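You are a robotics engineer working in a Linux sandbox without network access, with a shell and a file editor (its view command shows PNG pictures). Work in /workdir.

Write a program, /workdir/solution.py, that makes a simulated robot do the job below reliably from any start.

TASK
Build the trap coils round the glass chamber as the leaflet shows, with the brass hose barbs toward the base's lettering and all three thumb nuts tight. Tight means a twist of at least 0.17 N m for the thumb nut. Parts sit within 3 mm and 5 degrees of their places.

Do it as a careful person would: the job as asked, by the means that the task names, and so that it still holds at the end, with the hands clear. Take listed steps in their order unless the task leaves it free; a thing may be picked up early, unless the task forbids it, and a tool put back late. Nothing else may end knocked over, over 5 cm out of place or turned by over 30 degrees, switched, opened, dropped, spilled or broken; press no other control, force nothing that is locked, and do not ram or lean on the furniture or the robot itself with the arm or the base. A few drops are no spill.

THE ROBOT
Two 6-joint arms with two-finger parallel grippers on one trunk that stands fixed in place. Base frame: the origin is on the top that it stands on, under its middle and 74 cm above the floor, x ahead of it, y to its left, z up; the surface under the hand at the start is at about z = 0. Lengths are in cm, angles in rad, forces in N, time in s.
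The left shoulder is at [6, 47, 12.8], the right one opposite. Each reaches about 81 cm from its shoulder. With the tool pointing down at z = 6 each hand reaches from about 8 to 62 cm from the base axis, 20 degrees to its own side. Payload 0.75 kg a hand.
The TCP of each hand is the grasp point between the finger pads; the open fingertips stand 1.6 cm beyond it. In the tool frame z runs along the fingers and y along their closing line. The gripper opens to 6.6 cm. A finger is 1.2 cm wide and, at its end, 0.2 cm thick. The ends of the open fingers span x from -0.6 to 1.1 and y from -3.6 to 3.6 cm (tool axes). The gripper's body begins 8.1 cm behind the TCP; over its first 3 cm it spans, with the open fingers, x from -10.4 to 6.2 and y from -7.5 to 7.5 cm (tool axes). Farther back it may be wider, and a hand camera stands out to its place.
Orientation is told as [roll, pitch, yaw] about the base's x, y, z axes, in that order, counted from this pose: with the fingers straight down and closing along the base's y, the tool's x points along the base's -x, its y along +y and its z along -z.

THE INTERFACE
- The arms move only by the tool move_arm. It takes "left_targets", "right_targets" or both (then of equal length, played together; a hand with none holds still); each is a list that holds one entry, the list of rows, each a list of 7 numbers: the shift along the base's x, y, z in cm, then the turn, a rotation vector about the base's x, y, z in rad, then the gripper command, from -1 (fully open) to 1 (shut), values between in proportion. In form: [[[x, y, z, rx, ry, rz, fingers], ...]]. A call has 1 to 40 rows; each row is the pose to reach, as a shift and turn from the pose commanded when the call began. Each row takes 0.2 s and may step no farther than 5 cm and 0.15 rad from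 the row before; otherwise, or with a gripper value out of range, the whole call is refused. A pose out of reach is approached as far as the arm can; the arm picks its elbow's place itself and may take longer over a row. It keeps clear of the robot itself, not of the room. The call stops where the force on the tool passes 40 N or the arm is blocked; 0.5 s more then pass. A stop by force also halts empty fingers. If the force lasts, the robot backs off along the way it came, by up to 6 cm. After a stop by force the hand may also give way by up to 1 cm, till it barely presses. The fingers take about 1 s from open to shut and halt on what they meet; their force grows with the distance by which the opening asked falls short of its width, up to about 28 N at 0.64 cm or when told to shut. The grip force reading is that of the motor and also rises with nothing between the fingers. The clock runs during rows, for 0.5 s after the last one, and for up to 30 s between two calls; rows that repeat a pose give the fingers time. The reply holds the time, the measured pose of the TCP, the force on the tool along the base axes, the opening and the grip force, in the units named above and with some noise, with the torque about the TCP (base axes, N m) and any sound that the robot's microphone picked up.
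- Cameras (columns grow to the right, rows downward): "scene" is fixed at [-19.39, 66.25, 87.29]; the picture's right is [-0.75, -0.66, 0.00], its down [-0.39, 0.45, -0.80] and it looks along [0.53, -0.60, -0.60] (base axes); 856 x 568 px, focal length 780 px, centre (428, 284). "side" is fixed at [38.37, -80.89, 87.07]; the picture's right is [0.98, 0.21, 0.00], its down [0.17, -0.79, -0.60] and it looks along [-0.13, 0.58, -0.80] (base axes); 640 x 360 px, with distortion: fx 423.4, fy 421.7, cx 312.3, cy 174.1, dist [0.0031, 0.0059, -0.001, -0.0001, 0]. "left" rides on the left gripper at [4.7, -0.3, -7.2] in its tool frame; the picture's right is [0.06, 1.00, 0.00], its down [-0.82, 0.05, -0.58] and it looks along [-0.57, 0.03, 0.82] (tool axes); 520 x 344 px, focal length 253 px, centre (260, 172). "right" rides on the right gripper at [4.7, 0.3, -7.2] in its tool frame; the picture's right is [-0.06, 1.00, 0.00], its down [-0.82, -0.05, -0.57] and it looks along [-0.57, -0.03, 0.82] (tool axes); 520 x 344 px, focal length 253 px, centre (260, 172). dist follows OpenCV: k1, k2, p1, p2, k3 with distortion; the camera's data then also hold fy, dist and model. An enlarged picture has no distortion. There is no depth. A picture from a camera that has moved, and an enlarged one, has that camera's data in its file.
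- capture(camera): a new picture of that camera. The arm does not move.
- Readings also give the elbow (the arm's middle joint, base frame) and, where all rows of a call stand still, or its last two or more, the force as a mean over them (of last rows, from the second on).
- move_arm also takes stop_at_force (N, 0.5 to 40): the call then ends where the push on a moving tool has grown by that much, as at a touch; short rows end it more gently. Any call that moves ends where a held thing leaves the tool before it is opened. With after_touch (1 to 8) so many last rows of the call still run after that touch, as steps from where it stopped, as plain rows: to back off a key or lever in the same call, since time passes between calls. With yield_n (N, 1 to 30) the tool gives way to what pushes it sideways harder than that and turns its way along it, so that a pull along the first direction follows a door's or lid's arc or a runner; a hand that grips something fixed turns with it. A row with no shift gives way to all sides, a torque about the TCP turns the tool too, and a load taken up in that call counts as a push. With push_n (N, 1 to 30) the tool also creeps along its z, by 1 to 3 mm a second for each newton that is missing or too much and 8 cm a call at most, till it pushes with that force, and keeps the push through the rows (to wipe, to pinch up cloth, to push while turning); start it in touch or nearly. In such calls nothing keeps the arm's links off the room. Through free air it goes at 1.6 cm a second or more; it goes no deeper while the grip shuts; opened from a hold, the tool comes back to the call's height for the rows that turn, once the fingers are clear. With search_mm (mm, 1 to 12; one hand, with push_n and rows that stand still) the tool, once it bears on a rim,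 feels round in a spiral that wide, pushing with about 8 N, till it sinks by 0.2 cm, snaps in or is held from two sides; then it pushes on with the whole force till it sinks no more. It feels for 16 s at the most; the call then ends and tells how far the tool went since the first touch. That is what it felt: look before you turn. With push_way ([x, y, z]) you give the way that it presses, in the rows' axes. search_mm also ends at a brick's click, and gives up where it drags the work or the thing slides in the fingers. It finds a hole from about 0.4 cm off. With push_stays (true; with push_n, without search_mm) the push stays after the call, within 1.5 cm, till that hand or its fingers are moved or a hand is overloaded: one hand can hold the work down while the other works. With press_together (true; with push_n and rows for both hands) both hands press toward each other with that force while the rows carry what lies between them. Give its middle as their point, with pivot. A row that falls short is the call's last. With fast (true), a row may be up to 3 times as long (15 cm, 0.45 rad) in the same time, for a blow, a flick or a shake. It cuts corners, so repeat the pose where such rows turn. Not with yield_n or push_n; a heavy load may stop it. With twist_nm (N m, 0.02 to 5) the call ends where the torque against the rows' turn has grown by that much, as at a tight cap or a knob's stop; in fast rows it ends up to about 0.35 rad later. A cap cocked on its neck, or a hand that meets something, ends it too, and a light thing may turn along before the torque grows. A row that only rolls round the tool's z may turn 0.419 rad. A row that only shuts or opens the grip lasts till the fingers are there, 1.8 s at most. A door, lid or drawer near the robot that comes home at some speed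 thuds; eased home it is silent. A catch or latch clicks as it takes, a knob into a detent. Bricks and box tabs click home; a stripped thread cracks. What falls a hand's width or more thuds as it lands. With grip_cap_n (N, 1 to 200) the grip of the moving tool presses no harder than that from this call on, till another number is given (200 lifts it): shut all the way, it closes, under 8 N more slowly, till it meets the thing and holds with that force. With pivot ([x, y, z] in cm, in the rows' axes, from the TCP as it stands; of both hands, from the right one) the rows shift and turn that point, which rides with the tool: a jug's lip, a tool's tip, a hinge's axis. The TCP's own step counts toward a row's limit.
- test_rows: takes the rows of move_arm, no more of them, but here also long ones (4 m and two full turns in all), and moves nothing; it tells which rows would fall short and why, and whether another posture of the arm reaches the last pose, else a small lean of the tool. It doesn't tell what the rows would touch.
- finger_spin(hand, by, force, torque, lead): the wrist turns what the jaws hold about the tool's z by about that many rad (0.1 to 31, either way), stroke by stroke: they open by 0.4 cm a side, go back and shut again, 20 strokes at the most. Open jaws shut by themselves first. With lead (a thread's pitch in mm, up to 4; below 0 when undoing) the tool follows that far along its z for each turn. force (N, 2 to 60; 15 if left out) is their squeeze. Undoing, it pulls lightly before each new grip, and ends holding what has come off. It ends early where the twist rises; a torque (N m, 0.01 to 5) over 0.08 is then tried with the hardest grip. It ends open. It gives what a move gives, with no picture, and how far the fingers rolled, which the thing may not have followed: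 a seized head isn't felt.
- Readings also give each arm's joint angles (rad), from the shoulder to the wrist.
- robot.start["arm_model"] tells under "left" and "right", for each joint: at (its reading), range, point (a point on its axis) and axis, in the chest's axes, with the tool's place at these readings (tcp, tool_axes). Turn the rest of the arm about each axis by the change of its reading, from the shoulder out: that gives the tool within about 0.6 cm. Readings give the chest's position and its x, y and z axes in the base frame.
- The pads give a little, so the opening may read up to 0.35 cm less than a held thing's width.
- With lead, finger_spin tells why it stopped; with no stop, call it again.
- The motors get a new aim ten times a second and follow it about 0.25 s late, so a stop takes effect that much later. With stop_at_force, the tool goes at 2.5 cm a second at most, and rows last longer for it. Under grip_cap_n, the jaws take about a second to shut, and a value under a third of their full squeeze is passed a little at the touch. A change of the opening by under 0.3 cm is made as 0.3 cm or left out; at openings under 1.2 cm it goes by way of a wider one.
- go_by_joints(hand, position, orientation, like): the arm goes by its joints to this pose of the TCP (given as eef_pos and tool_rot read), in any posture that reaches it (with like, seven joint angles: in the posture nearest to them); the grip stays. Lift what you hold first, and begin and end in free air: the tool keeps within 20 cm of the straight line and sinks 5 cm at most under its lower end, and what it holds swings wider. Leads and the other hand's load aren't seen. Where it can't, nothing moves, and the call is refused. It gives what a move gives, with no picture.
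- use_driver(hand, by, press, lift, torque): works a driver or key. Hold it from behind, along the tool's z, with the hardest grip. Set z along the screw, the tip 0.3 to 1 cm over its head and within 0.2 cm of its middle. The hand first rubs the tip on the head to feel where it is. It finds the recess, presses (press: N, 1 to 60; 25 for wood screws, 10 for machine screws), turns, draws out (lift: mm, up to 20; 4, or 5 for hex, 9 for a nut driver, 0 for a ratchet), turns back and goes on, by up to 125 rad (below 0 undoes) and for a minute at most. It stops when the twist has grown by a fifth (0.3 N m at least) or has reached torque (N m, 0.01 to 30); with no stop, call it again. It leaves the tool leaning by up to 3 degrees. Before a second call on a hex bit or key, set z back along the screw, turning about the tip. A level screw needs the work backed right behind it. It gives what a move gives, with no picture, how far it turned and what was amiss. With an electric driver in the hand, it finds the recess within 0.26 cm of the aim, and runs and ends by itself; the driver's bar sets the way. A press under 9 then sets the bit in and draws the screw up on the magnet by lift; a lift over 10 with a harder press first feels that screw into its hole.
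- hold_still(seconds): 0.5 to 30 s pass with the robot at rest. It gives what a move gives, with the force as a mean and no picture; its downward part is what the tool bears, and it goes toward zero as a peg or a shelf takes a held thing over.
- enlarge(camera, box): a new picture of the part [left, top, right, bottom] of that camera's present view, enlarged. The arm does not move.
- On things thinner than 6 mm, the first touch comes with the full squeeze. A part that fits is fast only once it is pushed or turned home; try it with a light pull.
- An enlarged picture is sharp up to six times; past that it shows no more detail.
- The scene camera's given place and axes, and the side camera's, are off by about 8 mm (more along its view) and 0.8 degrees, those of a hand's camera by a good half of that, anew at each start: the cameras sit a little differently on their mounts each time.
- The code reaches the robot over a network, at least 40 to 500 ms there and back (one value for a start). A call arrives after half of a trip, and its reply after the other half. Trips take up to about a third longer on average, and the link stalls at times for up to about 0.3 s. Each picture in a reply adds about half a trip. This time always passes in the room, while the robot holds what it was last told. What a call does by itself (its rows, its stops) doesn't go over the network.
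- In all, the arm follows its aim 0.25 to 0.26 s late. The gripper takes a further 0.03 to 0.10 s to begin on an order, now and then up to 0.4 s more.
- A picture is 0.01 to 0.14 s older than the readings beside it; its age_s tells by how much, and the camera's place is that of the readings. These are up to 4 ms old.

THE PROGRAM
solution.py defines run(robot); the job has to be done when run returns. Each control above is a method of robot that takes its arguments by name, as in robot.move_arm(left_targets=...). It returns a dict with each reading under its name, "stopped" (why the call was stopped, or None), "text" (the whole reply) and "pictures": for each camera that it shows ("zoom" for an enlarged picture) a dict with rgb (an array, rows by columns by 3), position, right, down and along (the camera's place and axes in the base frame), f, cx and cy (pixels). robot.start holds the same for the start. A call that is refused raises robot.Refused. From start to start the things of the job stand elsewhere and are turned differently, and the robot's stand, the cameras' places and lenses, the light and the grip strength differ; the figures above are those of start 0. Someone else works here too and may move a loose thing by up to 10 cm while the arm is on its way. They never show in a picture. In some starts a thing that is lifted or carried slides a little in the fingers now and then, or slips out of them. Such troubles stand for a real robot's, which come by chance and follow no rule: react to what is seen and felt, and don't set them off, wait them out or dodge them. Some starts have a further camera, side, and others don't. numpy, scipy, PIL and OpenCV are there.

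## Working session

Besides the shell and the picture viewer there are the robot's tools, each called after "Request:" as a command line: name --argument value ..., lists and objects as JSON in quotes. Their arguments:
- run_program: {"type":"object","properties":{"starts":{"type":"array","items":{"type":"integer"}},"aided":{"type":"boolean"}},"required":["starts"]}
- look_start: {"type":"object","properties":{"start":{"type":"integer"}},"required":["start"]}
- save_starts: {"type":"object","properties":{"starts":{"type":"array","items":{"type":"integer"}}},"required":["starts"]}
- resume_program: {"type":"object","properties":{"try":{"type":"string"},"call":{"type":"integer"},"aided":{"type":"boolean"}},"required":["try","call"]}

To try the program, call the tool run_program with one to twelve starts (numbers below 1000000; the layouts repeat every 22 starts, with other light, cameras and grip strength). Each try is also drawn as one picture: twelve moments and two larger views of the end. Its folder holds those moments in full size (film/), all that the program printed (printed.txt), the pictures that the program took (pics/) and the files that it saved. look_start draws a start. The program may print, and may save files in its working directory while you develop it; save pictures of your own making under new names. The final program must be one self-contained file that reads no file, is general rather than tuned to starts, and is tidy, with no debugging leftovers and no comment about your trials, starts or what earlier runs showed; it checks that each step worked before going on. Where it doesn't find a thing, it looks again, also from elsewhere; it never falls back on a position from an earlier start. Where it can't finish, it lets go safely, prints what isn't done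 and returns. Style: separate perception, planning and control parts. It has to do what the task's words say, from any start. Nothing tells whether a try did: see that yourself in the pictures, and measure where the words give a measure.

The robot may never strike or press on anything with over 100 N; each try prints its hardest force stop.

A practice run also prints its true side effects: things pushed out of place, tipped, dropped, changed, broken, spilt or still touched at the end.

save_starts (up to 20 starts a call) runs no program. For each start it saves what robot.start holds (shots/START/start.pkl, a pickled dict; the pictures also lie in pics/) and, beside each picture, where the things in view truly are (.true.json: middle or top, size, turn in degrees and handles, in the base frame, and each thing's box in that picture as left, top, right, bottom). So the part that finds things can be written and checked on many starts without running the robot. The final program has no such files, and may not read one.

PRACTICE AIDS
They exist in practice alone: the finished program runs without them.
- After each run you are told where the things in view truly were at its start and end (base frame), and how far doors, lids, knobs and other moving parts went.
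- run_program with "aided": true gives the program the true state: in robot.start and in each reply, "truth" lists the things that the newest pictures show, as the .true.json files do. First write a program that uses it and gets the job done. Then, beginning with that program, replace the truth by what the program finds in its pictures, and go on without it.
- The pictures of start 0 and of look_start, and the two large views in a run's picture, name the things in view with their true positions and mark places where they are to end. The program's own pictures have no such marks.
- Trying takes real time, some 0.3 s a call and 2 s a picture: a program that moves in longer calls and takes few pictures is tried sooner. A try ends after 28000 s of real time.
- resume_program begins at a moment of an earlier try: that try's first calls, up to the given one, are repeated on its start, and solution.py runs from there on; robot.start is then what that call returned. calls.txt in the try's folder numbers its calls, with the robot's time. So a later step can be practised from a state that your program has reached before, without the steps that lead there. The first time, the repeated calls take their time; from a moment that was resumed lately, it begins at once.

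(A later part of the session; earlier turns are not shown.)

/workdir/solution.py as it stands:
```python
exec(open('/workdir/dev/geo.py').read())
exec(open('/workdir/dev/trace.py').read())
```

```bash
cd /workdir; cat src/d_table.py; cat dev/geo.py dev/trace.py dev/lib.py
```

```text
# ======================================================================================
# PERCEPTION: the mat and what stands on it
# ======================================================================================
class Mat:
    """Where a view shows the bare green mat, and where something blue or brass."""

    def __init__(self, view):
        logs = np.log(cv2.GaussianBlur(view.rgb.astype(np.float32), (0, 0), 0.7) + 6)
        chroma = logs[..., ::2] - logs[..., 1:2]                    # red and blue against green
        green = np.all(chroma < -0.1, axis=2)
        for _ in range(3):
            usual = np.median(chroma[green], axis=0) if green.sum() > 200 else np.float32([-0.25, -0.33])
            green = np.all(np.abs(chroma - usual) < 0.1, axis=2)
        red, blue = np.moveaxis(chroma - usual, 2, 0)
        self.view = view
        self.bare = ((red > -0.2) & (red < 0.125) & (np.abs(blue) < 0.16)).astype(np.float32)
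        self.blue = (blue > 0.55).astype(np.float32)
        self.brass = ((red > 0.22) & (blue < 0.0)).astype(np.float32)
        self.inland = cv2.distanceTransform(self.bare.astype(np.uint8), cv2.DIST_L2, 3)

    def at(self, layer, points):
        """A layer's values where these points show; 0 for points out of view."""
        pixels = self.view.project(points)
        values, shown = np.zeros(pixels.shape[:-1], np.float32), self.view.contains(pixels)
        values[shown] = map_coordinates(layer, pixels[shown].T[::-1], order=1)
        return values

    def free(self, points, margin):
        """Which points have bare mat behind them and for so many cm all round."""
        distance = np.linalg.norm(points - self.view.camera[:3, 3], axis=-1)
        return self.at(self.inland, points) > 1 + margin * self.view.f / distance


def level_grid(low, high, cell):
    """Points (rows along x, columns along y) on the table's top."""
    xs, ys = (np.arange(a, b, cell) for a, b in zip(low, high))
    return np.dstack([*np.meshgrid(xs, ys, indexing="ij"), np.zeros((len(xs), len(ys)))])


def peaks(score, apart, keep):
    """Indices of the highest local maxima, the best first."""
    found = np.argwhere(score >= cv2.dilate(score, np.ones((2 * apart + 1,) * 2, np.uint8)))
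    chosen = []
    for index in found[np.argsort(-score[tuple(found.T)], kind="stable")]:
        if all(np.abs(index - other).max() > apart for other in chosen):
            chosen.append(index)
            if len(chosen) == keep:
                break
    return [tuple(index) for index in chosen]


def square_places(view, keep=4):
    """Poses at which a square of the base's size lies on the mat, in a view told in the robot's frame."""
    cell = 0.5
    grid = level_grid((0, -75), (85, 75), cell) + BASE_TOP / 2 * UP
    mat = Mat(view)
    seen = mat.at(1 - 2 * mat.bare, grid)
    offsets = level_grid((-13, -13), (13.1, 13.1), cell)
    yaws, scores = np.arange(0, 90, 6) * DEG, []
    for yaw in yaws:
        out = np.abs(offsets @ rot_z(yaw)).max(axis=2) - BASE_HALF
        inside, border = (out < -0.3) & (out > -3), (out > 0.7) & (out < 2.2)
        scores.append(cv2.filter2D(seen, -1, inside / inside.sum() - border / border.sum(), borderType=cv2.BORDER_CONSTANT))
    scores = np.array(scores)
    return [upright(*grid[index][:2], 0, yaws[scores[:, index[0], index[1]].argmax()])
            for index in peaks(scores.max(axis=0), 10, keep)]


def find_base(view):
    """The base's pose in the robot's frame, or None. Its rods tell which side is the lettered one."""
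    prior = spread([0.02, 0.02, 0.1], 1.0)
    fits = [fit_shape(BASE, [view], T @ upright(0, 0, 0, k * 90 * DEG), prior, 0.9) for T in square_places(view) for k in range(4)]
    best = max(fits, key=lambda fit: fit.support * (fit.count > 240))
    if best.support < 0.65 or best.count <= 240:
        return None
    return upright(*view.on_level(view.project(best.T[:3, 3]), 0)[:2], 0, yaw_of(best.T))


class Part:
    def __init__(self, kind, T, support=1.0):
        self.kind, self.T, self.support = kind, T, support


def on_table(T):
    return upright(T[0, 3], T[1, 3], 0, yaw_of(T))


def fit_standing(kind, views, start, reach):
    """Fits a part that stands on the table, about at the pose start."""
    prior = spread([0.004, 0.004, 0.08 if kind.ring else 0.001], [1.0, 1.0, 0.08])
    return fit_shape(kind.shape, views, start, prior, reach)


def find_near(kind, view, T, reach):
    """The best fit of a part that stands on the table within reach (cm) of the pose T."""
    starts = [T] + [upright(*view.on_level(view.project(apply(slid, kind.height * UP)), kind.height)[:2], 0, yaw_of(T))
                    for _, slid in slide_shape(kind.shape, view, T, reach)]
    return max((fit_standing(kind, [view], start, 0.5) for start in starts), key=lambda fit: fit.support)


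def fit_held(kind, views, T, reach):
    """Fits a part in the fingers, where it may have slid or turned from the pose T."""
    prior = spread([0.06, 0.06, 0.06 if kind.ring else 0.001], 0.3)
    best = fit_shape(kind.shape, views, T, prior, reach)
    if best.support < 0.75:
        starts = [T @ upright(0, 0, 0, turn * DEG) for turn in (-4, 4, -8, 8) if kind.ring]
        starts += [slid for _, slid in slide_shape(kind.shape, views[0], T, 0.9)]
        best = max([best] + [fit_shape(kind.shape, views, start, prior, reach) for start in starts], key=lambda fit: fit.support)
    return best


def fit_stacked(kind, views, T, lifts):
    """Fits a part that is on the rods or in the socket, about so far above the pose T."""
    prior = spread([0.03, 0.03, 0.01 if kind.ring else 0.001], [0.08, 0.08, 0.5])
    return max((fit_shape(kind.shape, views, shifted(T, lift * UP), prior, 0.3) for lift in lifts), key=lambda fit: fit.support)


def sight_base(views, doubt):
    """Fits the base near the origin, given the covariance of where the camera should see it."""
    origin = np.eye(4)
    reach = min(3 * np.sqrt(np.diag(doubt))[3:].max() + 0.2, 7.0)
    starts = [origin] + [slid for _, slid in slide_shape(BASE, views[0], origin, reach) if reach > 0.5]
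    return max((fit_shape(BASE, views, start, 4 * doubt, min(reach, 1.0), mean=origin) for start in starts),
               key=lambda fit: fit.support)


def by_barbs(mats, T):
    """Of a cooling plate's three like poses, the one that has the hose barbs where they are seen."""
    poses = [T @ upright(0, 0, 0, k * 120 * DEG) for k in range(3)]
    barbs = np.array([apply(P, BARBS) for P in poses])
    return poses[np.argmax(sum(mat.at(mat.brass, barbs).sum(axis=1) for mat in mats))]


class Survey:
    """Carves away all space through which some view sees the mat; what is left may be solid."""

    REACH, CELL, CEILING = 56.0, 0.2, 29

    def __init__(self, views):
        self.mats = [Mat(view) for view in views]

    def heights(self):
        """A grid of 1 cm and the height that things have at most at each of its points."""
        grid = level_grid((-90, -90), (90, 90), 1.0)
        heights = np.full(grid.shape[:2], float(self.CEILING))
        for level in (0, 1, 2, 3, 4.5, 6, 8, 10, 12, 14, 17, 20, 23, 26):
            for mat in self.mats:
                unknown = heights > level
                heights[unknown] = np.where(mat.free(grid[unknown] + level * UP, 0.4), level, heights[unknown])
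        return grid, heights

    def solid(self, grid, level):
        """From 1, where no view sees the mat through a point at this level, to 0."""
        return 1 - np.clip(sum(mat.at(mat.bare, grid + level * UP) for mat in self.mats) / 2.5, 0, 1)

    def best_views(self, kind, T, count=4):
        """The views that show most of a part at this pose, and from nearest."""
        outlines = [Outline(kind.shape, T, mat.view) for mat in self.mats]
        worth = [len(o.points) ** 2 * o.scale * self.amid_mat(mat, kind, T) for o, mat in zip(outlines, self.mats)]
        return [self.mats[k].view for k in np.argsort(worth)[::-1][:count] if worth[k] > 0]

    @staticmethod
    def amid_mat(mat, kind, T):
        around = apply(T, [[(kind.radius + 0.8) * heading(a) for a in np.arange(12) * 30 * DEG]])
        return float(mat.at(mat.bare, around).mean())

    def parts(self):
        """All loose parts of the kit that can be made out, the surest first."""
        grid = level_grid((-self.REACH,) * 2, (self.REACH,) * 2, self.CELL)
        low = self.solid(grid, 0.5)
        low[np.abs(grid).max(axis=2) < BASE_HALF + 0.1] = 0
        rings = self.rings(grid, low)
        for ring in rings:
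            near = np.linalg.norm(grid - ring.T[:3, 3], axis=2) < 8
            low[near] *= ring.kind.shape.distance(apply(inverse(ring.T), grid[near] + 0.5 * UP)) > 0.15
        return sorted(rings + self.small_parts(grid, low), key=lambda part: -part.support)

    def share(self, image, inner, outer):
        """For each cell, the image's mean over a ring of these radii round it."""
        radius = np.linalg.norm(level_grid((-6, -6), (6.1, 6.1), self.CELL), axis=2)
        kernel = ((radius >= inner) & (radius <= outer)).astype(np.float32)
        return cv2.filter2D(image.astype(np.float32), -1, kernel / kernel.sum())

    def rings(self, grid, low):
        score = self.share(low, 2.4, 3.9) - 0.4 * self.share(low, 0, 1.8) - 0.8 * self.share(low, 4.4, 5.4)
        found = []
        for index in peaks(score, 20, 8):
            if score[index] < 0.3:
                break
            turns = [upright(*grid[index][:2], 0, yaw) for yaw in np.arange(0, 360, 4) * DEG]
            ears = self.solid(np.array([apply(T, np.vstack([RODS, 1.1 * RODS])) for T in turns]), 0.6).mean(axis=1)
            wall = np.array([apply(T, [[3.15, 0, 0.9]]) for T in turns])
            blue = sorted(mat.at(mat.blue, wall).mean() for mat in self.mats)[-2] > 0.4
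            kind = PLATE if blue else COIL
            start = turns[gaussian_filter1d(ears, 1.5, mode="wrap").argmax()]
            if kind is PLATE:
                start = by_barbs(self.mats, start)
            fit = fit_standing(kind, self.best_views(kind, start), start, 0.8)
            found.append(Part(kind, on_table(fit.T), fit.support))
        return [part for part in found if part.support > LEAST_SUPPORT]

    def small_parts(self, grid, low):
        high, found = self.solid(grid, 2.8), []
        slim = np.minimum(self.share(low, 0, 0.6), self.share(high, 0, 0.6)) - self.share(low, 1.1, 1.8)
        wide = self.share(low, 0, 1.1) - self.share(low, 1.6, 2.2)
        for score, kinds in ((slim, [SPACER, GLASS]), (wide, [NUT, GLASS])):
            for index in peaks(score, 6, 16):
                for kind in kinds if score[index] > 0.25 else ():
                    start = upright(*grid[index][:2])
                    fit = fit_standing(kind, self.best_views(kind, start), start, 0.7)
                    found.append(Part(kind, upright(*fit.T[:2, 3]), fit.support))
        chosen = []
        for part in sorted(found, key=lambda part: -part.support - 0.25 * (part.kind is GLASS)):    # its foot is like a nut
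            if part.support > LEAST_SUPPORT and all(np.linalg.norm(part.T[:3, 3] - other.T[:3, 3]) > 1.3 for other in chosen):
                chosen.append(part)
        return chosen
exec(open('/workdir/dev/lib.py').read())
def draw(view,items,blockers=(),scale=1,col=(255,0,255)):
    im=cv2.resize(view.rgb,None,fx=scale,fy=scale,interpolation=cv2.INTER_CUBIC)
    for shape,T in items:
        o=Outline(shape,T,view,blockers)
        for p in o.pixels:
            q=(p+.5)*scale-.5
            cv2.circle(im,(int(round(q[0]*16)),int(round(q[1]*16))),14,col,-1,cv2.LINE_AA,4)
    return im[...,::-1].copy()
def mont(ims,cols,out):
    H=max(i.shape[0] for i in ims); W=max(i.shape[1] for i in ims)
    rows=-(-len(ims)//cols); M=np.zeros((rows*H,cols*W,3),np.uint8)
    for k,im in enumerate(ims): M[k//cols*H:k//cols*H+im.shape[0],k%cols*W:k%cols*W+im.shape[1]]=im
    cv2.imwrite(out,M)
def bundle(make,par,free,obs,iters=6,reach=4,priors=None,width=1.2):
    """obs: list of [views, T, blockers]; refines the free parameters and all poses"""
    for it in range(iters):
        sh=make(par); shp=[make({**par,k:par[k]+1e-3}) for k in free]
        n=len(free); S=np.eye(n)*1e-1; b=np.zeros(n); keep=[]; tot=[]
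        for ob in obs:
            views,T,bl=ob; A=np.eye(6)*1e-2;B=np.zeros((6,n));C=np.zeros((n,n));ra=np.zeros(6);rc=np.zeros(n)
            for v in views:
                o=Outline(sh,T,v,bl)
                if not len(o.points): continue
                o.search(reach); mv,J=o.linearise(T); g,w=o.match(mv,width if it>1 else width*2)
                eye=apply(inverse(T),v.camera[:3,3])
                G=np.stack([np.sum((s.edges(eye)[0][o.index]-o.points)/1e-3*J[:,3:],1) for s in shp],1)
                A+=(J*w[:,None]).T@J;B+=(J*w[:,None]).T@G;C+=(G*w[:,None]).T@G;ra+=J.T@(w*g);rc+=G.T@(w*g); tot.append(np.sqrt((w*g*g).sum()/max(w.sum(),1e-9)))
            Ai=np.linalg.inv(A); S+=C-B.T@Ai@B; b+=rc-B.T@Ai@ra; keep.append((Ai,B,ra))
        d=np.linalg.solve(S,b)
        for k,x in zip(free,d): par[k]+=x
        for ob,(Ai,B,ra) in zip(obs,keep): ob[1]=nudged(ob[1],Ai@(ra-B@d))
    sd=np.sqrt(np.diag(np.linalg.inv(S)))*.5
    print('rms',np.mean(tot).round(3),' '.join(f'{k}={par[k]:.3f}({s:.3f})' for k,s in zip(free,sd)))
    return par
# development wrappers: logging and overlays
out=open('out.txt','w'); _t0=time.time(); _H=[None]
def P(*a): print(f"[{_H[0].reply.get('clock',0):.0f}]" if _H[0] else '',*a,file=out,flush=True)
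_print=print
def print(*a,**k):
    if not k: P('PRINT',*a)
    _print(*a,**k)
_N=[0]
def _save(kind,views,f,tag):
    _N[0]+=1; v=views[-1]; cv2.imwrite(f'd{_N[0]:03d}_{tag}.jpg',draw(v,[(kind.shape,f.T)])); return f'd{_N[0]}'
def _wrap(o,n,fn):
    g=o if isinstance(o,dict) else None; old=g[n] if g else getattr(o,n)
    def new(*a,**k): return fn(old,*a,**k)
    if g: g[n]=new
    else: setattr(o,n,new)
G_=globals()
def _held(old,kind,views,T,reach):
    f=old(kind,views,T,reach); d=difference(T,f.T); P('  held',f'{f.support:.2f}',int(f.count),d[:3]/DEG,d[3:],'at',f.T[:3,3],f'tilt {tilt_of(f.T)/DEG:.1f} w',_H[0].width,_save(kind,views,f,'held')); return f
_wrap(G_,'fit_held',_held)
def _st(old,kind,views,T,lifts):
    f=old(kind,views,T,lifts); P('  stacked',f'{f.support:.2f}',int(f.count),f.T[:3,3]-T[:3,3],f'z {f.T[2,3]:.2f} tilt {tilt_of(f.T)/DEG:.1f}',_save(kind,views,f,'stk')); return f
_wrap(G_,'fit_stacked',_st)
_last=[None]
def _fs(old,kind,views,start,reach):
    f=old(kind,views,start,reach); _last[0]=(views,f); return f
_wrap(G_,'fit_standing',_fs)
def _loc(old,self,kind,T,reach):
    try: return old(self,kind,T,reach)
    finally:
        views,f=_last[0]; P('  locate',f'{f.support:.2f}',int(f.count),f.T[:3,3],'moved',f.T[:2,3]-T[:2,3],f'{wrap(yaw_of(f.T)-yaw_of(T))/DEG:.1f}',_save(kind,views,f,'loc'))
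_wrap(Worker,'locate',_loc)
def _sb(old,views,doubt):
    f=old(views,doubt); d=difference(np.eye(4),f.T); P('  sight',f'{f.support:.2f}',int(f.count),d[:3]/DEG,d[3:],'tip',apply(f.T,ROD_TOP*UP)-ROD_TOP*UP); return f
_wrap(G_,'sight_base',_sb)
_nn=[0]
def _nudge(old,self,T,focus,tol,free=True):
    _nn[0]+=1; r=old(self,T,focus,tol,free)
    if not free: m=self.miss(T,focus,np.ones(6)); P('  push miss',m[:3]/DEG,m[3:],'F',self.reply[self.side+'_contact_force'])
    return r
_wrap(Hand,'nudge',_nudge)
def _str(old,self,T,speed=8.,free=True):
    r=old(self,T,speed,free)
    if not free: m=self.miss(T,np.zeros(3),np.ones(6)); P('  slide miss',m[:3]/DEG,m[3:],'F',self.reply[self.side+'_contact_force'])
    return r
_wrap(Hand,'straight',_str)
def _settle(old,self,T,focus,tol,tries=14):
    _nn[0]=0; r=old(self,T,focus,tol,tries); m=self.miss(T,focus,np.ones(6))
    if not r or _nn[0]>5: P('  settle',r,_nn[0],m[:3]/DEG,m[3:])
    return r
_wrap(Hand,'settle',_settle)
def _take(old,self,reply): old(self,reply); _H[0]=self
_wrap(Hand,'take',_take)
def _wt(old,self,plan):
    T=plan.start@plan.grip.T; P('TAKE',self.hand.side,plan.part.kind.name,plan.start[:2,3],f'cost {plan.cost:.2f} lean {np.arcsin(plan.grip.T[2,0])/DEG:.0f}','part in tool',inverse(plan.grip.T)[:3,3],'q',(self.hand.arm.joints(T)/DEG).round(),'end',plan.end[:3,3]); return old(self,plan)
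_wrap(Worker,'take',_wt)
def _tr(old,self,q):
    old(self,q); d=difference(self.hand.arm.tool(q),self.hand.tool)
    if np.linalg.norm(d[3:])>.7: P('  travel short',d[:3]/DEG,d[3:],self.hand.reply['text'][:150].replace('\n',' '))
_wrap(Worker,'travel',_tr)
def _mt(old,self,find_parts):
    old(self,find_parts); P('MAP',*[f'{p.kind.name[:3]}{p.support:.2f}{p.T[:2,3].round()}' for p in self.loose])
    pickle.dump(dict(values=[w.hand.calibration.values for w in(self.main,self.helper)],stand=self.main.hand.calibration.given_stand,field=self.room.field.astype(np.float16),lag=(self.main.hand.lag.state,self.main.hand.lag.covariance)),open('state.pkl','wb'))
_wrap(Build,'map_table',_mt)
_tw=[]
def _tl(old,self): r=old(self); _tw.append(r); return r
_wrap(Worker,'turn_a_little',_tl)
def _op(old,self,w):
    if _tw: P('  twists',np.array(_tw),'w',self.width,'grip',self.reply[self.side+'_finger_force']); _tw.clear()
    return old(self,w)
_wrap(Hand,'open_to',_op)
def _send(old,self,*a,**k):
    try: return old(self,*a,**k)
    except Stopped as e: P('  STOP',str(e)[:90],self.tool[:3,3],self.reply[self.side+'_contact_force']); raise
_wrap(Hand,'send',_send)
for _n in('run_down','tighten','set_down','back_off','look_round','enter'):
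    _wrap(Worker,_n,lambda old,self,*a,_n=_n,**k:(P(_n.upper(),self.hand.side),old(self,*a,**k))[1])
import glob, pickle, sys, time
for _f in sorted(glob.glob('/workdir/src/[a-z]_*.py')+glob.glob('/workdir/src/[a-z][0-9]_*.py'),key=lambda f:(f.split('/')[-1][0],f.split('/')[-1][1].replace('_','0'))):
    exec(compile(open(_f).read(),_f,'exec'))
np.set_printoptions(precision=2,suppress=True,linewidth=170)
```

```bash
cd /workdir; cat src/e_plan.py
```

```text
# ======================================================================================
# PLANNING
# ======================================================================================
class Seat:
    """A place in the stack. The part enters at the height entry and is let go so far above T."""

    def __init__(self, name, kind, T, entry=ROD_TOP, let_go=0.05):
        self.name, self.kind, self.T, self.entry, self.let_go = name, kind, T, entry, let_go

    def is_filled_by(self, fit):
        """Whether a fitted part sits here; a nut does so from where its thread begins."""
        shift = fit.T[:3, 3] - self.T[:3, 3]
        return (fit.support > LEAST_SUPPORT and np.hypot(*shift[:2]) < 0.25 and tilt_of(fit.T) < 4 * DEG
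                and -0.25 < shift[2] < (0.85 if self.kind is NUT else 0.25))


def leaflet_steps():
    def on_rods(kind, height, **more):
        return [Seat(f"{kind.name} {k + 1}", kind, upright(x, y, height), **more) for k, (x, y, _) in enumerate(RODS)]

    return [Seat("lower cooling plate", PLATE, upright(0, 0, 1.0), let_go=0.75),     # the fingers stay above the socket
            Seat("lower coil", COIL, upright(0, 0, 2.0), let_go=0.15),
            Seat("glass chamber", GLASS, upright(0, 0, 1.0), entry=SOCKET_TOP),
            *on_rods(SPACER, 3.8),
            Seat("upper coil", COIL, upright(0, 0, 7.4), let_go=0.15),
            Seat("upper cooling plate", PLATE, upright(0, 0, 9.2)),
            *on_rods(NUT, 10.2, let_go=0.5)]                                         # there the thread begins


class Grip:
    """A way to hold a part: the tool's pose in the part's frame, and what speaks against it."""

    def __init__(self, T, cost):
        self.T, self.cost = T, cost


def ring_grips(sectors, tip):
    """One finger inside the ring's wall and one outside, between two ears."""
    for sector, aside, side, lean in itertools.product(sectors, (0, -12, 12, -20, 20, -28, 28), (-90, 90), (0, -12, 12, -24, 24)):
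        R = rot_z((sector + aside + side) * DEG) @ rot_y(lean * DEG) @ DOWNWARD
        tips = (RING_INNER + RING_OUTER) / 2 * heading((sector + aside) * DEG) + (tip + 0.3 * abs(lean) * DEG) * UP
        yield Grip(pose(R, tips - R @ (0.25, 0, 1.6)), (lean / 22) ** 2 + (aside / 45) ** 2)


def round_grips(tips, leans, middle=0.2):
    """The part between the pads, with the fingertips at one of these heights."""
    for (rank, tip), lean in itertools.product(enumerate(tips), leans):
        R = rot_y(lean * DEG) @ DOWNWARD
        yield Grip(pose(R, (tip + 0.6 + 0.3 * abs(lean) * DEG) * UP - R @ (middle, 0, 1.0)), (lean / 26) ** 2 + 0.4 * rank)


class Handling:
    """How a kind is taken: its grips, its width in them, the openings before and after, the squeeze."""

    def __init__(self, grips, width, opening, release, force=200):
        self.grips = sorted(grips, key=lambda grip: grip.cost)
        self.width, self.opening, self.release, self.force = width, opening, release, force


HANDLING = {
    PLATE: Handling(ring_grips((60, -60), 0.4), 1.9, 3.4, 2.7),
    COIL: Handling(ring_grips((60,), 0.7), 1.9, 3.4, 2.7),
    GLASS: Handling(round_grips((5.3,), (0, -10, 10, -20)), 2.0, 3.6, 2.8, force=12),
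    SPACER: Handling(round_grips((1.8, 2.4), (0, -12, 12, -24, 24, -35)), 1.3, 3.0, 2.4),
    NUT: Handling(round_grips((0.3,), (0, -10, 10, -20, 20)), 2.4, 3.8, 3.3),
}


def block_points(near, far, spacing):
    """Points on the near end and the sides of a block between two rectangles (x0, x1, y0, y1, z)."""
    points = []
    for k, (x0, x1, y0, y1, z) in enumerate(np.linspace(near, far, int((near[4] - far[4]) / spacing / 2) + 2)):
        xs, ys = (np.linspace(a, b, int((b - a) / spacing) + 2) for a, b in ((x0, x1), (y0, y1)))
        points += [(x, y, z) for x in xs for y in ys if k == 0 or x in (x0, x1) or y in (y0, y1)]
    return points


def hand_points(opening, camera, spacing):
    """Points on the outside of the gripper, its camera and the wrist, in the tool's frame."""
    half, (x, y, z) = opening / 2, camera
    finger = np.array(block_points((-0.25, 0.85, half, half + 0.2, 1.6), (-1, 2, half, half + 2.45, -4), 0.7 * spacing)
                      + block_points((-1, 2, half, half + 4, -3.9), (-1.6, 2.2, half, half + 4, -7.8), 1.5 * spacing))
    body = (block_points((-3.3, 1.7, -7.5, 7.5, -7.86), (-3.3, 1.7, -7.5, 7.5, -11), spacing)
            + block_points((-10.4, -3.3, -3.5, 3.5, -8.5), (-10.4, -3.3, -3.5, 3.5, -14), 1.3 * spacing)
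            + block_points((1.7, 5.6, -0.6, 0.6, -7.6), (1.7, 6.2, -0.6, 0.6, -11), spacing)
            + block_points((x - 0.6, x + 0.7, y - 0.7, y + 0.7, z + 0.5), (x - 0.6, x + 1.4, y - 0.8, y + 0.8, z - 1.5), spacing)
            + block_points((-5, 6.2, -5, 5, -11), (-4, 4, -4, 4, -24), 2.5))
    return np.vstack([finger, finger * [1, -1, 1], body])


class Room:
    """Tells how far points are from the known things, and from whatever else the survey left solid."""

    FAR = 4.0

    def __init__(self, survey, loose, placed):
        self.loose, self.placed = loose, placed
        self.grid, heights = survey.heights()
        heights[(np.abs(self.grid).max(axis=2) < BASE_HALF + 2.5) & (heights < 21)] = 0
        explained = np.abs(self.grid).max(axis=2) < BASE_HALF + 5
        for part in loose:
            apart = np.linalg.norm(self.grid - part.T[:3, 3], axis=2) - part.kind.radius
            heights[(apart < 1.5 + 0.7 * part.kind.height) & (heights < part.kind.height + 6)] = 0
            explained |= apart < 3.5 + part.kind.height
        patches = cv2.connectedComponents((heights > 0).astype(np.uint8))[1]
        heights[~np.isin(patches, patches[~explained])] = 0         # what the known things hid from view
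        solid = np.arange(survey.CEILING + 10) + 0.5 < heights[..., None]
        self.field = np.where(solid, 0.5 - distance_transform_edt(solid), distance_transform_edt(~solid) - 0.5)

    def to_known(self, points, without=None):
        gaps = np.minimum(points[:, 2], self.FAR)
        things = [(part.kind.shape, part.T, part.kind.radius + part.kind.height / 2, part.kind.height / 2)
                  for part in self.loose + self.placed if part is not without]
        for shape, T, radius, middle in things + [(BASE, np.eye(4), 11.5, 5.0)]:
            near = np.sum((points - apply(T, middle * UP)) ** 2, axis=1) < (radius + self.FAR) ** 2
            if near.any():
                gaps[near] = np.minimum(gaps[near], shape.distance(apply(inverse(T), points[near])))
        return gaps

    def to_unknown(self, points):
        return map_coordinates(self.field, (points - self.grid[0, 0] - 0.5 * UP).T, order=1, mode="nearest")


class Plan:
    """A part is taken at the pose start with a grip, and let go at the pose end."""

    def __init__(self, part, grip, start, end, cost):
        self.part, self.grip, self.start, self.end, self.cost = part, grip, start, end, cost


class Planner:
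    """Chooses grips, ways and viewpoints for one arm. Without a room it keeps above everything."""

    LOOK_FROM = 7.0                         # a part is looked at from so far above its grip
    HIGH = 33.0                             # nothing on the table reaches up to the TCP at this height

    def __init__(self, calibration, room=None):
        self.calibration, self.room = calibration, room
        self.arm = calibration.arm.standing(calibration.stand)
        self.shoulder = apply(self.arm.stand, self.arm.shoulder) * [1, 1, 0]

    def outside(self, opening, spacing=0.7):
        return hand_points(opening, self.calibration.mount[:3, 3], spacing)

    # ---- grips
    def crowding(self, T, points, without=None):
        """A cost for how near the hand at T comes to other things; infinite if it would touch."""
        placed = apply(T, points)
        wanted = np.interp(-points[:, 2], (-1.6, 0, 8), (0.25, 0.6, 0.9))
        known = np.min(self.room.to_known(placed, without) / wanted)
        unknown = np.min(self.room.to_unknown(placed))
        if known < 0.1 or unknown < -3:
            return np.inf
        return 3 * max(1 - known, 0) ** 2 + 0.15 * max(2 - known, 0) + 0.2 * max(2 - unknown, 0) ** 2

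    def awkwardness(self, T, rise):
        """A cost for the arm's posture at T and so far above it; infinite if out of reach."""
        cost = 0.0
        for height in (0, rise):
            q = self.arm.joints(shifted(T, height * UP))
            if q is None or abs(q[5]) > 2.75:
                return np.inf
            cost += 0.02 * abs(q[5]) + 1.5 * max(0.55 - q[2], 0) + 0.3 * max(abs(q[3]) - 0.4, 0)
        return cost

    def best_pose(self, poses, grip, rise, points, without):
        best, lowest = None, np.inf
        for T in poses:
            cost = self.awkwardness(T @ grip.T, rise)
            if cost < lowest:
                cost += self.crowding(T @ grip.T, points, without)
            if cost < lowest:
                best, lowest = T, cost
        return best, lowest

    def transfer(self, part, ends, rise):
        """The best plan to bring the part to one of the poses ends, coming down by rise; or None."""
        handling, best = HANDLING[part.kind], None
        opened, released = self.outside(handling.opening), self.outside(handling.release)
        for grip in handling.grips:
            if best and grip.cost > best.cost:
                break
            start, taking = self.best_pose([part.T @ turn for turn in part.kind.turns], grip, self.LOOK_FROM, opened, part)
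            end, leaving = self.best_pose(ends if taking < np.inf else [], grip, rise, released, part)
            if grip.cost + taking + leaving < (best.cost if best else np.inf):
                best = Plan(part, grip, start, end, grip.cost + taking + leaving)
        return best

    def to_seat(self, part, seat):
        end = shifted(seat.T, seat.let_go * UP)
        return self.transfer(part, [end @ turn for turn in part.kind.turns], seat.entry + 1.5 - end[2, 3])

    def roomy_spots(self, kind, other, without=None):
        """Poses for setting a part down on bare mat within easy reach of this arm and the other."""
        points = self.room.grid[::2, ::2].reshape(-1, 3)
        strain = sum(np.maximum(np.abs(np.linalg.norm(points - planner.shoulder, axis=1) - 39) - 11, 0) for planner in (self, other))
        points, strain = points[strain < 14], strain[strain < 14]
        gaps = np.minimum(self.room.to_unknown(points + 0.5 * UP), np.abs(points).max(axis=1) - BASE_HALF - 1)
        for part in self.room.loose:
            if part is not without:
                gaps = np.minimum(gaps, np.linalg.norm(points - part.T[:3, 3], axis=1) - part.kind.radius)
        worth = np.where(gaps > kind.radius + 1.2, np.minimum(gaps - kind.radius, 7) - 0.35 * strain, -np.inf)
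        best = [k for k in np.argsort(-worth)[:6:2] if worth[k] > -np.inf]
        return [upright(*points[k, :2], 0, yaw) for k in best for yaw in np.arange(0, 360, 45) * DEG]

    def put_away(self, part, held, other):
        """A pose on the mat for a part that is held at this pose in the tool's frame; or None."""
        points = self.outside(HANDLING[part.kind].release)
        return self.best_pose(self.roomy_spots(part.kind, other, part), Grip(inverse(held), 0), 3.0, points, part)[0]

    def over_nut(self, T, roll, middle):
        """The upright tool round a nut at T, with the wrist at this roll and the nut at x = middle."""
        over = pose(DOWNWARD, T[:3, 3] + 1.9 * UP)
        return over @ upright(0, 0, 0, roll - self.arm.joints(over, strict=False)[5]) @ upright(-middle, 0)

    def distance_to(self, part):
        return np.linalg.norm(part.T[:3, 3] - self.shoulder)

    # ---- ways
    def drawn_in(self, T, radius=np.inf):
        """Joint angles for T, or for the nearest pose toward the shoulder that is within reach and radius."""
        outward = T[:3, 3] * [1, 1, 0] - self.shoulder
        distance = np.linalg.norm(outward)
        way = 1.0 if distance < 30 else -1.0
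        for change in min(radius - distance, 0) + way * np.arange(0, 30, 1.0):
            q = self.arm.joints(shifted(T, change * unit(outward)), margin=0.03)
            if q is not None:
                return q
        return None

    def ascent(self, q, lowest, radius, points):
        """Waypoints from q straight up till the lowest of the points is at that height, then inward."""
        T, path = self.arm.tool(q), [q]
        rise = max(lowest - apply(T, points)[:, 2].min(), 0)
        steps = [self.drawn_in(shifted(T, height * UP)) for height in np.linspace(0, rise, int(rise / 2) + 2)[1:]] if rise else []
        for step in steps + ([self.drawn_in(shifted(T, rise * UP), radius)] if radius < np.inf else []):
            if step is not None:
                path.append(np.r_[step[:5], path[-1][5] + wrap(step[5] - path[-1][5])])
        return path

    def route(self, start, goal, points, without=None):
        """Joint waypoints from start to goal that keep the points (tool frame) best clear of everything."""
        best, lowest = None, np.inf
        for level, radius in itertools.product((9.5, 14.5, 21, 30.5) if self.room else (30.5,), (np.inf, 46, 38, 30)):
            corners = self.ascent(start, level, radius, points) + self.ascent(goal, level, radius, points)[::-1]
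            path = [q for a, b in zip(corners, corners[1:]) for q in np.linspace(a, b, int(np.abs(b - a).max() / 0.08) + 2)[1:]]
            tools = np.array([self.arm.tool(q) for q in [start] + path])
            steps = np.linalg.norm(np.diff(tools[:, :3, 3], axis=0), axis=1)
            cost = 0.02 * steps.sum()
            if self.room and cost < lowest:
                swept = np.concatenate([apply(T, points) for T in tools[1:]])
                known, unknown = (gaps.reshape(len(path), -1).min(axis=1)
                                  for gaps in (self.room.to_known(swept, without), self.room.to_unknown(swept)))
                cost += (steps + 0.3) @ (np.maximum(2.5 - known, 0) ** 2 + 0.3 * np.maximum(3 - unknown, 0) ** 2)
            if cost < lowest:
                best, lowest = path, cost
        return best

    def resting(self):
        return self.arm.joints(self.arm.stand @ pose(DOWNWARD, self.arm.shoulder * [1, 1, 0] + (24, 0, self.HIGH)))

    # ---- viewpoints
    def over_seat(self, seat):
        """A pose from which the camera looks down on a seat, a little from the arm's side."""
        R = rot_z(np.arctan2(*-self.shoulder[1::-1])) @ DOWNWARD
        height = max(seat.T[2, 3] + seat.kind.height + 16, ROD_TOP + 12)
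        camera = at_height(seat.T, height)[:3, 3] + 0.27 * (height - seat.T[2, 3] - seat.kind.height) * R[:, 0]
        return pose(R, camera - R @ self.calibration.mount[:3, 3])

    def sweep(self, twist=0.0):
        """High poses from which the camera sees all of the table that the arm works on."""
        inward = -np.sign(self.arm.shoulder[1])
        for radius, waist, lean, roll in ((30, 5, 0, 0), (18, 0, 6, 0), (18, 65, 6, 0), (30, 80, 0, 0), (28, 65, -6, 150),
                                          (38, 45, 0, 90), (30, 45, 0, 0), (44, 72, -9, 0), (44, 55, -14, 0), (38, 62, 0, -90),
                                          (44, 30, -9, 0), (44, 0, -9, 0), (38, -12, 0, 90), (36, 15, 0, -90)):
            waist = inward * (waist * DEG + twist)
            R = rot_z(waist) @ rot_y(lean * DEG) @ rot_z(inward * roll * DEG) @ DOWNWARD
            T = pose(R, self.arm.shoulder * [1, 1, 0] + radius * heading(waist) + self.HIGH * UP)
            q = self.arm.joints(self.arm.stand @ T)
            if q is not None:
                yield q

    def base_viewpoints(self):
        """Joint angles from which the camera has the base in the free part of its picture, and its distances."""
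        found, points, free_view = [], self.outside(6.6, 2.0), unit([-0.36, 0, 0.93])
        for slant, side, distance, spin in itertools.product((8, 22, 38, 50), range(0, 360, 45), (25, 33, 44, 52), range(0, 360, 45)):
            back, R = rot_z(side * DEG) @ rot_y(slant * DEG) @ UP, rot_z(spin * DEG) @ DOWNWARD
            R = rot_between(R @ free_view, -back) @ R
            T = pose(R, 3 * UP + distance * back - R @ self.calibration.mount[:3, 3])
            q = self.arm.joints(T)
            if q is not None and R[2, 2] < -0.72:
                placed = apply(T, points)
                if placed[:, 2].min() > 30 or self.room and placed[:, 2].min() > 15 and self.room.to_unknown(placed).min() > 4:
                    found.append((q, distance))
        return found

    def most_telling(self, viewpoints, q):
        """Of these viewpoints, the index of the one that would teach the calibration most."""
        gains = []
        for there, distance in viewpoints:
            slopes, noise = self.calibration.slopes(there), spread(0.004 * DEG * distance, 0.0014 * distance)
            gain = np.linalg.slogdet(np.eye(6) + np.linalg.solve(noise, slopes @ self.calibration.covariance @ slopes.T))[1]
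            gains.append(gain - 0.25 * np.abs(there - q).max())
        return int(np.argmax(gains))
```

```bash
cd /workdir; cat > build.sh <<'EOF'
#!/bin/bash
# build.sh final | dev
cd /workdir
if [ "$1" = final ]; then
python3 - <<'PY'
import glob
fs=sorted(glob.glob('/workdir/src/[a-z]_*.py')+glob.glob('/workdir/src/[a-z][0-9]_*.py'),key=lambda f:(f.split('/')[-1][0],f.split('/')[-1][1].replace('_','0')))
open('/workdir/solution.py','w').write('\n\n\n'.join(open(f).read().strip('\n') for f in fs)+'\n')
PY
else
mkdir -p snap; d=snap/$(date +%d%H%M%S).py
python3 - $d <<'PY'
import glob,sys
fs=sorted(glob.glob('/workdir/src/[a-z]_*.py')+glob.glob('/workdir/src/[a-z][0-9]_*.py'),key=lambda f:(f.split('/')[-1][0],f.split('/')[-1][1].replace('_','0')))
s='\n\n\n'.join(open(f).read().strip('\n') for f in fs)+'\n'
s+='import glob, pickle, sys, time\nnp.set_printoptions(precision=2,suppress=True,linewidth=170)\n'+open('dev/geo.py').read().split('\n',1)[1]+open('dev/trace.py').read()
open('/workdir/solution.py','w').write(s); open(sys.argv[1],'w').write(s)
PY
fi
python3 -m py_compile solution.py && wc -l solution.py
EOF
chmod +x build.sh; ./build.sh final; git add src dev build.sh >/dev/null 2>&1; git commit -qm "first full pipeline" ; grep -n "TAKE right thumb" runs/019_start0/out.txt; wc -l runs/019_start*/out.txt; n=$(grep -n "TAKE right thumb" runs/019_start0/out.txt | head -1 | cut -d: -f1); tail -n +$n runs/019_start0/out.txt | cut -c1-170
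```

```text
1849 solution.py
167:[895] TAKE right thumb nut [  0.54 -21.04] cost 0.12 lean 0 part in tool [0.2 0.  1.9] q [ 15.  17. 115.  -1.  48.  -1.] end [ 5.2  0.  10.7]
192:[1105] TAKE right thumb nut [ 14.85 -29.99] cost 0.27 lean 0 part in tool [0.2 0.  1.9] q [ -1.  37.  83.  -0.  60. -92.] end [-2.6  4.5 10.7]
220:[1337] TAKE right thumb nut [ 20.76 -28.36] cost 0.42 lean 0 part in tool [0.2 0.  1.9] q [   1.   47.   65.   -0.   67. -120.] end [-2.6 -4.5 10.7]
229:[1425] TAKE right thumb nut [ 12.66 -30.58] cost 0.34 lean 10 part in tool [0.03 0.   1.94] q [  3.  34.  89. -12.  58. -81.] end [-2.6 -4.5 10.7]
  316 runs/019_start0/out.txt
  228 runs/019_start1/out.txt
  544 total
[895] TAKE right thumb nut [  0.54 -21.04] cost 0.12 lean 0 part in tool [0.2 0.  1.9] q [ 15.  17. 115.  -1.  48.  -1.] end [ 5.2  0.  10.7]
[900]   locate 0.75 189 [  0.55 -21.08   0.  ] moved [ 0.01 -0.04] -0.0 d61
[903]   locate 0.77 189 [  0.55 -21.07  -0.03] moved [0.   0.01] 0.0 d62
[912]   held 0.71 131 [ 0.6  -0.23  0.  ] [ 0.13 -0.02 -0.11] at [  0.56 -21.06   4.  ] tilt 0.6 w 2.36 d63
[912] ENTER right
[918]   held 0.77 126 [-0.62 -0.73 -0.  ] [-0.07  0.02  0.15] at [ 5.12 -0.13 13.5 ] tilt 1.2 w 2.36 d64
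[918]   sight 0.67 81 [ 0.02  0.03 -0.  ] [-0.03  0.02 -0.02] tip [-0.03  0.02 -0.02]
[924]   push miss [-0.35  0.45 -0.09] [-0.02  0.03 -0.05] F [-3.1, -2.0, -1.1]
[924]   held 0.81 127 [-0.41  0.13 -0.  ] [-0.01 -0.01  0.01] at [ 5.16 -0.03 11.17] tilt 0.6 w 2.36 d65
[925]   slide miss [-0.12  0.26 -0.12] [-0.01  0.   -0.17] F [-0.3, -0.6, -0.9]
[930]   stacked 0.78 189 [-0.01  0.02  0.6 ] z 10.80 tilt 0.6 d66
[930] RUN_DOWN right
[940]   stacked 0.77 189 [-0.02  0.02  0.12] z 10.82 tilt 1.2 d67
[959]   stacked 0.66 189 [-0.04  0.   -0.14] z 10.68 tilt 1.2 d68
[980]   stacked 0.65 189 [-0.02  0.01 -0.08] z 10.60 tilt 0.6 d69
[995]   stacked 0.70 189 [-0.03  0.02 -0.08] z 10.52 tilt 1.4 d70
[1012]   stacked 0.61 189 [-0.06  0.01 -0.11] z 10.41 tilt 1.3 d71
[1031]   stacked 0.61 189 [-0.02 -0.03 -0.09] z 10.32 tilt 1.5 d72
[1050]   stacked 0.61 189 [-0.02  0.   -0.05] z 10.27 tilt 1.8 d73
[1064]   STOP stopped in row 17 (right hand): the torque grew by the amount asked; the commanded pose is [ 5.3   1.31 12.57] [1.9, 2.3, 0.7]
[1065] TIGHTEN right
[1075]   travel short [-0.3   0.91 -0.28] [-0.04  0.01 -0.85] clock: 1074.9 left_eef_pos: [29.27, 46.53, 33.36] left_tool_rot: [-0.026, 0.026, 0.047] left_contact_force: 
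[1077]   stacked 0.64 179 [-0.03  0.09 -0.06] z 10.14 tilt 0.6 d74
[1090]   stacked 0.70 177 [-0.03  0.03  0.01] z 10.21 tilt 0.4 d75
[1101]   twists [0.09 0.07 0.08 0.03 0.07 0.17 0.18 0.22 0.31 0.3  0.27] w 2.39 grip 27.6
[1105] TAKE right thumb nut [ 14.85 -29.99] cost 0.27 lean 0 part in tool [0.2 0.  1.9] q [ -1.  37.  83.  -0.  60. -92.] end [-2.6  4.5 10.7]
[1111]   locate 0.70 189 [ 14.86 -29.97  -0.03] moved [0.01 0.02] -0.0 d76
[1115]   locate 0.69 189 [ 14.86 -29.95  -0.05] moved [0.   0.01] -0.0 d77
[1123]   held 0.79 131 [-0.57 -0.43  0.  ] [ 0.1  -0.09 -0.08] at [ 15.04 -29.94   3.65] tilt 0.6 w 2.36 d78
[1123] ENTER right
[1130]   held 0.78 131 [ 0.06 -1.01  0.  ] [ 0.03  0.   -0.01] at [-2.59  4.28 13.46] tilt 1.0 w 2.36 d79
[1130]   sight 0.64 46 [ 0.01  0.   -0.01] [-0.02  0.02 -0.01] tip [-0.02  0.02 -0.01]
[1134]   push miss [ 0.77 -0.72  0.02] [-0.05 -0.03 -0.11] F [-1.6, -1.8, -3.6]
[1134]   held 0.80 131 [ 0.58 -0.58 -0.  ] [ 0.01  0.01 -0.  ] at [-2.54  4.55 11.19] tilt 0.7 w 2.36 d80
[1136]   slide miss [-0.12  0.18 -0.35] [-0.02 -0.09 -0.02] F [1.8, 1.5, -1.6]
[1140]   stacked 0.75 188 [0.03 0.03 0.58] z 10.78 tilt 0.9 d81
[1140] RUN_DOWN right
[1152]   stacked 0.79 188 [-0.03 -0.    0.08] z 10.78 tilt 1.3 d82
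[1169]   stacked 0.63 189 [-0.07 -0.01 -0.11] z 10.67 tilt 1.6 d83
[1186]   stacked 0.72 189 [-0.05  0.01 -0.11] z 10.56 tilt 1.1 d84
[1205]   stacked 0.62 189 [-0.05 -0.01 -0.06] z 10.50 tilt 0.5 d85
[1222]   stacked 0.68 189 [-0.03  0.01 -0.07] z 10.44 tilt 0.8 d86
[1240]   stacked 0.68 189 [-0.01  0.   -0.09] z 10.35 tilt 1.4 d87
[1259]   stacked 0.64 183 [-0.03  0.   -0.11] z 10.24 tilt 1.7 d88
[1271]   STOP stopped in row 15 (right hand): the torque grew by the amount asked; the commanded pose is [-3.33  5.6  12.14] [-0.8, 1.8, 0.0]
[1273] TIGHTEN right
[1281]   travel short [-0.87  0.22  0.06] [ 0.13 -0.34 -0.76] clock: 1281.0 left_eef_pos: [29.27, 46.53, 33.36] left_tool_rot: [-0.026, 0.026, 0.047] left_contact_force: 
[1283]   stacked 0.74 179 [-0.04  0.01 -0.  ] z 10.20 tilt 1.2 d89
[1295]   stacked 0.68 177 [-0.05  0.01  0.05] z 10.25 tilt 0.7 d90
[1307]   twists [0.06 0.05 0.08 0.07 0.02 0.22 0.27 0.23 0.12] w 2.39 grip 27.9
[1311]   stacked 0.75 177 [-0.    0.01 -0.03] z 10.17 tilt 1.8 d91
[1321]   stacked 0.66 177 [-0.02  0.03  0.  ] z 10.20 tilt 0.5 d92
[1333]   twists [0.04 0.09 0.   0.05 0.03 0.22 0.32 0.31 0.28] w 2.39 grip 28.2
[1337] TAKE right thumb nut [ 20.76 -28.36] cost 0.42 lean 0 part in tool [0.2 0.  1.9] q [   1.   47.   65.   -0.   67. -120.] end [-2.6 -4.5 10.7]
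[1344]   locate 0.77 189 [ 20.77 -28.35   0.02] moved [0.02 0.01] -0.0 d93
[1350]   locate 0.18 189 [ 20.96 -27.45   0.01] moved [0.19 0.9 ] 0.0 d94
[1350] PRINT thumb nut 3: the thumb nut is no longer where it was
[1350] BACK_OFF left
[1350] BACK_OFF right
[1365]   stacked 0.21 182 [-0.04 -0.01  0.05] z 10.25 tilt 0.6 d95
[1365] LOOK_ROUND right
[1425] MAP thu0.85[ 13. -31.]
[1425] TAKE right thumb nut [ 12.66 -30.58] cost 0.34 lean 10 part in tool [0.03 0.   1.94] q [  3.  34.  89. -12.  58. -81.] end [-2.6 -4.5 10.7]
[1442]   locate 0.67 188 [ 12.69 -30.55  -0.05] moved [0.03 0.03] 0.0 d96
[1445]   locate 0.59 188 [ 12.69 -30.56  -0.05] moved [ 0.   -0.01] -0.0 d97
[1456]   held 0.63 141 [-0.86 -1.52 -0.  ] [ 0.03 -0.03 -0.07] at [ 12.8  -30.5    3.83] tilt 1.8 w 2.36 d98
[1456] ENTER right
[1462]   held 0.63 141 [ 0.86  0.74 -0.  ] [ 0.01  0.   -0.02] at [-2.6  -4.54 13.19] tilt 1.1 w 2.36 d99
[1462]   sight 0.87 73 [ 0.02 -0.01 -0.01] [-0.04  0.01 -0.01] tip [-0.04  0.   -0.01]
[1468]   push miss [-0.52  0.59  0.1 ] [-0.02 -0.01 -0.04] F [2.7, 1.7, -0.9]
[1468]   held 0.60 141 [ 1.06  0.28 -0.  ] [-0.02  0.02  0.03] at [-2.67 -4.52 11.14] tilt 1.2 w 2.36 d100
[1470]   slide miss [-0.18  0.15 -0.06] [-0.06 -0.03 -0.12] F [-0.3, 0.0, -1.5]
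[1475]   stacked 0.76 186 [0.01 0.04 0.53] z 10.73 tilt 0.8 d101
[1475] RUN_DOWN right
[1485]   stacked 0.68 189 [-0.07 -0.01  0.06] z 10.76 tilt 1.0 d102
[1505]   stacked 0.66 189 [-0.03 -0.01 -0.03] z 10.73 tilt 1.0 d103
[1524]   stacked 0.70 189 [-0.03  0.02 -0.12] z 10.61 tilt 0.8 d104
[1544]   stacked 0.69 189 [-0.06 -0.02 -0.1 ] z 10.51 tilt 1.0 d105
[1564]   stacked 0.73 189 [-0.03  0.   -0.03] z 10.48 tilt 1.6 d106
[1583]   stacked 0.64 189 [-0.02 -0.   -0.08] z 10.40 tilt 1.9 d107
[1601]   stacked 0.63 187 [-0.03  0.01 -0.13] z 10.27 tilt 2.0 d108
[1615]   STOP stopped in row 17 (right hand): the torque grew by the amount asked; the commanded pose is [-2.37 -3.42 12.57] [2.5, 3.9, 0.1]
[1616] TIGHTEN right
[1629]   stacked 0.62 179 [-0.04  0.03 -0.05] z 10.15 tilt 0.7 d109
[1643]   stacked 0.66 179 [-0.04  0.03  0.  ] z 10.20 tilt 0.3 d110
[1649]   twists [0.07 0.07 0.07 0.07 0.08 0.13 0.14] w 2.33 grip 27.6
[1652]   stacked 0.62 177 [-0.    0.02  0.  ] z 10.20 tilt 1.7 d111
[1663]   stacked 0.65 179 [-0.03  0.02  0.02] z 10.22 tilt 0.5 d112
[1670]   twists [0.07 0.03 0.06 0.05 0.1  0.06 0.22] w 2.33 grip 28.1
[1673]   stacked 0.63 177 [0.   0.01 0.01] z 10.21 tilt 1.8 d113
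[1686]   stacked 0.65 177 [-0.01  0.02  0.01] z 10.21 tilt 0.4 d114
[1693]   twists [0.08 0.07 0.04 0.03 0.07 0.03 0.18] w 2.33 grip 28.2
[1696]   stacked 0.64 177 [-0.01  0.   -0.02] z 10.18 tilt 1.5 d115
[1709]   stacked 0.65 177 [-0.03  0.   -0.01] z 10.19 tilt 0.5 d116
[1718]   twists [0.09 0.08 0.06 0.09 0.1  0.11 0.2 ] w 2.33 grip 27.3
[1720]   stacked 0.58 179 [-0.02  0.    0.04] z 10.24 tilt 1.2 d117
[1732]   stacked 0.69 179 [-0.01  0.04  0.  ] z 10.20 tilt 0.2 d118
[1740]   twists [0.07 0.04 0.07 0.06 0.09 0.08 0.19] w 2.33 grip 27.9
[1744] TIGHTEN right
[1750]   stacked 0.68 179 [-0.01  0.08 -0.04] z 10.16 tilt 0.3 d119
[1761]   settle False 8 [ 0.09  0.38 -0.09] [-0.05  0.06  0.  ]
[1769]   stacked 0.67 177 [-0.01  0.02  0.01] z 10.21 tilt 0.3 d120
[1779]   twists [0.07 0.05 0.1  0.07 0.1  0.23 0.17 0.07] w 2.36 grip 28.6
[1782]   stacked 0.62 179 [-0.01  0.03 -0.02] z 10.18 tilt 0.4 d121
[1791]   settle True 7 [ 0.2  -0.28  0.27] [ 0.05 -0.05 -0.02]
[1799]   stacked 0.66 179 [-0.01  0.03  0.01] z 10.21 tilt 0.2 d122
[1806]   twists [0.08 0.06 0.06 0.04 0.07 0.24 0.14 0.06] w 2.36 grip 27.8
[1809]   stacked 0.62 177 [-0.04  0.04 -0.03] z 10.17 tilt 0.4 d123
[1822]   stacked 0.70 177 [-0.    0.02  0.01] z 10.21 tilt 0.2 d124
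[1830]   settle True 6 [-0.11 -0.03 -0.27] [ 0.01  0.   -0.07]
[1838]   twists [0.05 0.1  0.04 0.06 0.04 0.15 0.16 0.04 0.24] w 2.33 grip 27.9
[1841]   stacked 0.58 179 [-0.04  0.04 -0.02] z 10.18 tilt 0.4 d125
[1852]   stacked 0.68 177 [-0.02  0.04 -0.  ] z 10.20 tilt 0.3 d126
[1862]   twists [0.04 0.08 0.04 0.06 0.1  0.19 0.15 0.04 0.24] w 2.33 grip 28.2
[1866]   stacked 0.60 176 [ 0.01  0.03 -0.05] z 10.15 tilt 1.5 d127
[1877]   stacked 0.67 179 [-0.01  0.03 -0.  ] z 10.20 tilt 0.2 d128
[1886]   twists [0.06 0.08 0.04 0.1  0.01 0.22 0.2  0.07] w 2.36 grip 28.0
[1890] PRINT thumb nut 1: twist 0.15 N m
[1890] TIGHTEN right
[1897]   stacked 0.61 179 [-0.03  0.03 -0.04] z 10.16 tilt 0.8 d129
[1912]   stacked 0.62 177 [-0.02  0.03  0.  ] z 10.20 tilt 1.2 d130
[1921]   twists [0.08 0.07 0.03 0.07 0.04 0.   0.18] w 2.33 grip 28.4
[1924]   stacked 0.65 171 [-0.05  0.04 -0.03] z 10.17 tilt 1.2 d131
[1933]   stacked 0.63 179 [-0.02  0.01  0.02] z 10.22 tilt 0.2 d132
[1945]   twists [0.06 0.04 0.05 0.09 0.04 0.07 0.21] w 2.33 grip 27.6
[1948]   stacked 0.63 177 [-0.02 -0.   -0.02] z 10.18 tilt 0.8 d133
[1959]   stacked 0.63 177 [-0.02  0.01  0.02] z 10.22 tilt 0.7 d134
[1968]   twists [0.02 0.05 0.04 0.03 0.09 0.05 0.2  0.35] w 2.36 grip 27.7
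[1972] PRINT thumb nut 2: twist 0.22 N m
[1972] TIGHTEN right
[1980]   stacked 0.66 179 [-0.04  0.04 -0.01] z 10.19 tilt 0.3 d135
[1990]   stacked 0.63 177 [-0.04  0.03  0.03] z 10.23 tilt 0.6 d136
[2000]   twists [0.07 0.09 0.03 0.1  0.05 0.13 0.17] w 2.33 grip 28.7
[2002]   stacked 0.60 179 [-0.02  0.    0.  ] z 10.20 tilt 0.7 d137
[2014]   stacked 0.65 179 [-0.02  0.02  0.03] z 10.23 tilt 0.5 d138
[2020]   twists [0.   0.06 0.08 0.03 0.11 0.04 0.24] w 2.33 grip 27.8
[2023]   stacked 0.62 177 [-0.02 -0.01  0.01] z 10.21 tilt 1.2 d139
[2031]   settle True 6 [0.28 0.02 0.19] [ 0.04 -0.02 -0.01]
[2039]   stacked 0.64 179 [-0.01  0.01  0.03] z 10.23 tilt 0.5 d140
[2048]   twists [0.03 0.05 0.08 0.03 0.05 0.09 0.2 ] w 2.33 grip 28.1
[2051]   stacked 0.61 179 [-0.01 -0.01 -0.  ] z 10.20 tilt 0.9 d141
[2060]   stacked 0.66 179 [-0.03  0.01  0.02] z 10.22 tilt 0.7 d142
[2069]   twists [0.05 0.07 0.07 0.05 0.04 0.13 0.19] w 2.33 grip 28.6
[2072]   stacked 0.62 177 [-0.02 -0.03  0.04] z 10.24 tilt 1.0 d143
[2081]   stacked 0.63 179 [-0.03 -0.    0.05] z 10.25 tilt 0.4 d144
[2087]   twists [0.07 0.05 0.08 0.09 0.1  0.14 0.17] w 2.33 grip 27.7
[2091] PRINT thumb nut 3: twist 0.10 N m
[2091] BACK_OFF left
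[2091] BACK_OFF right
[2097] PRINT Not done: tighten thumb nut 1; tighten thumb nut 3bash: git: command not found
```

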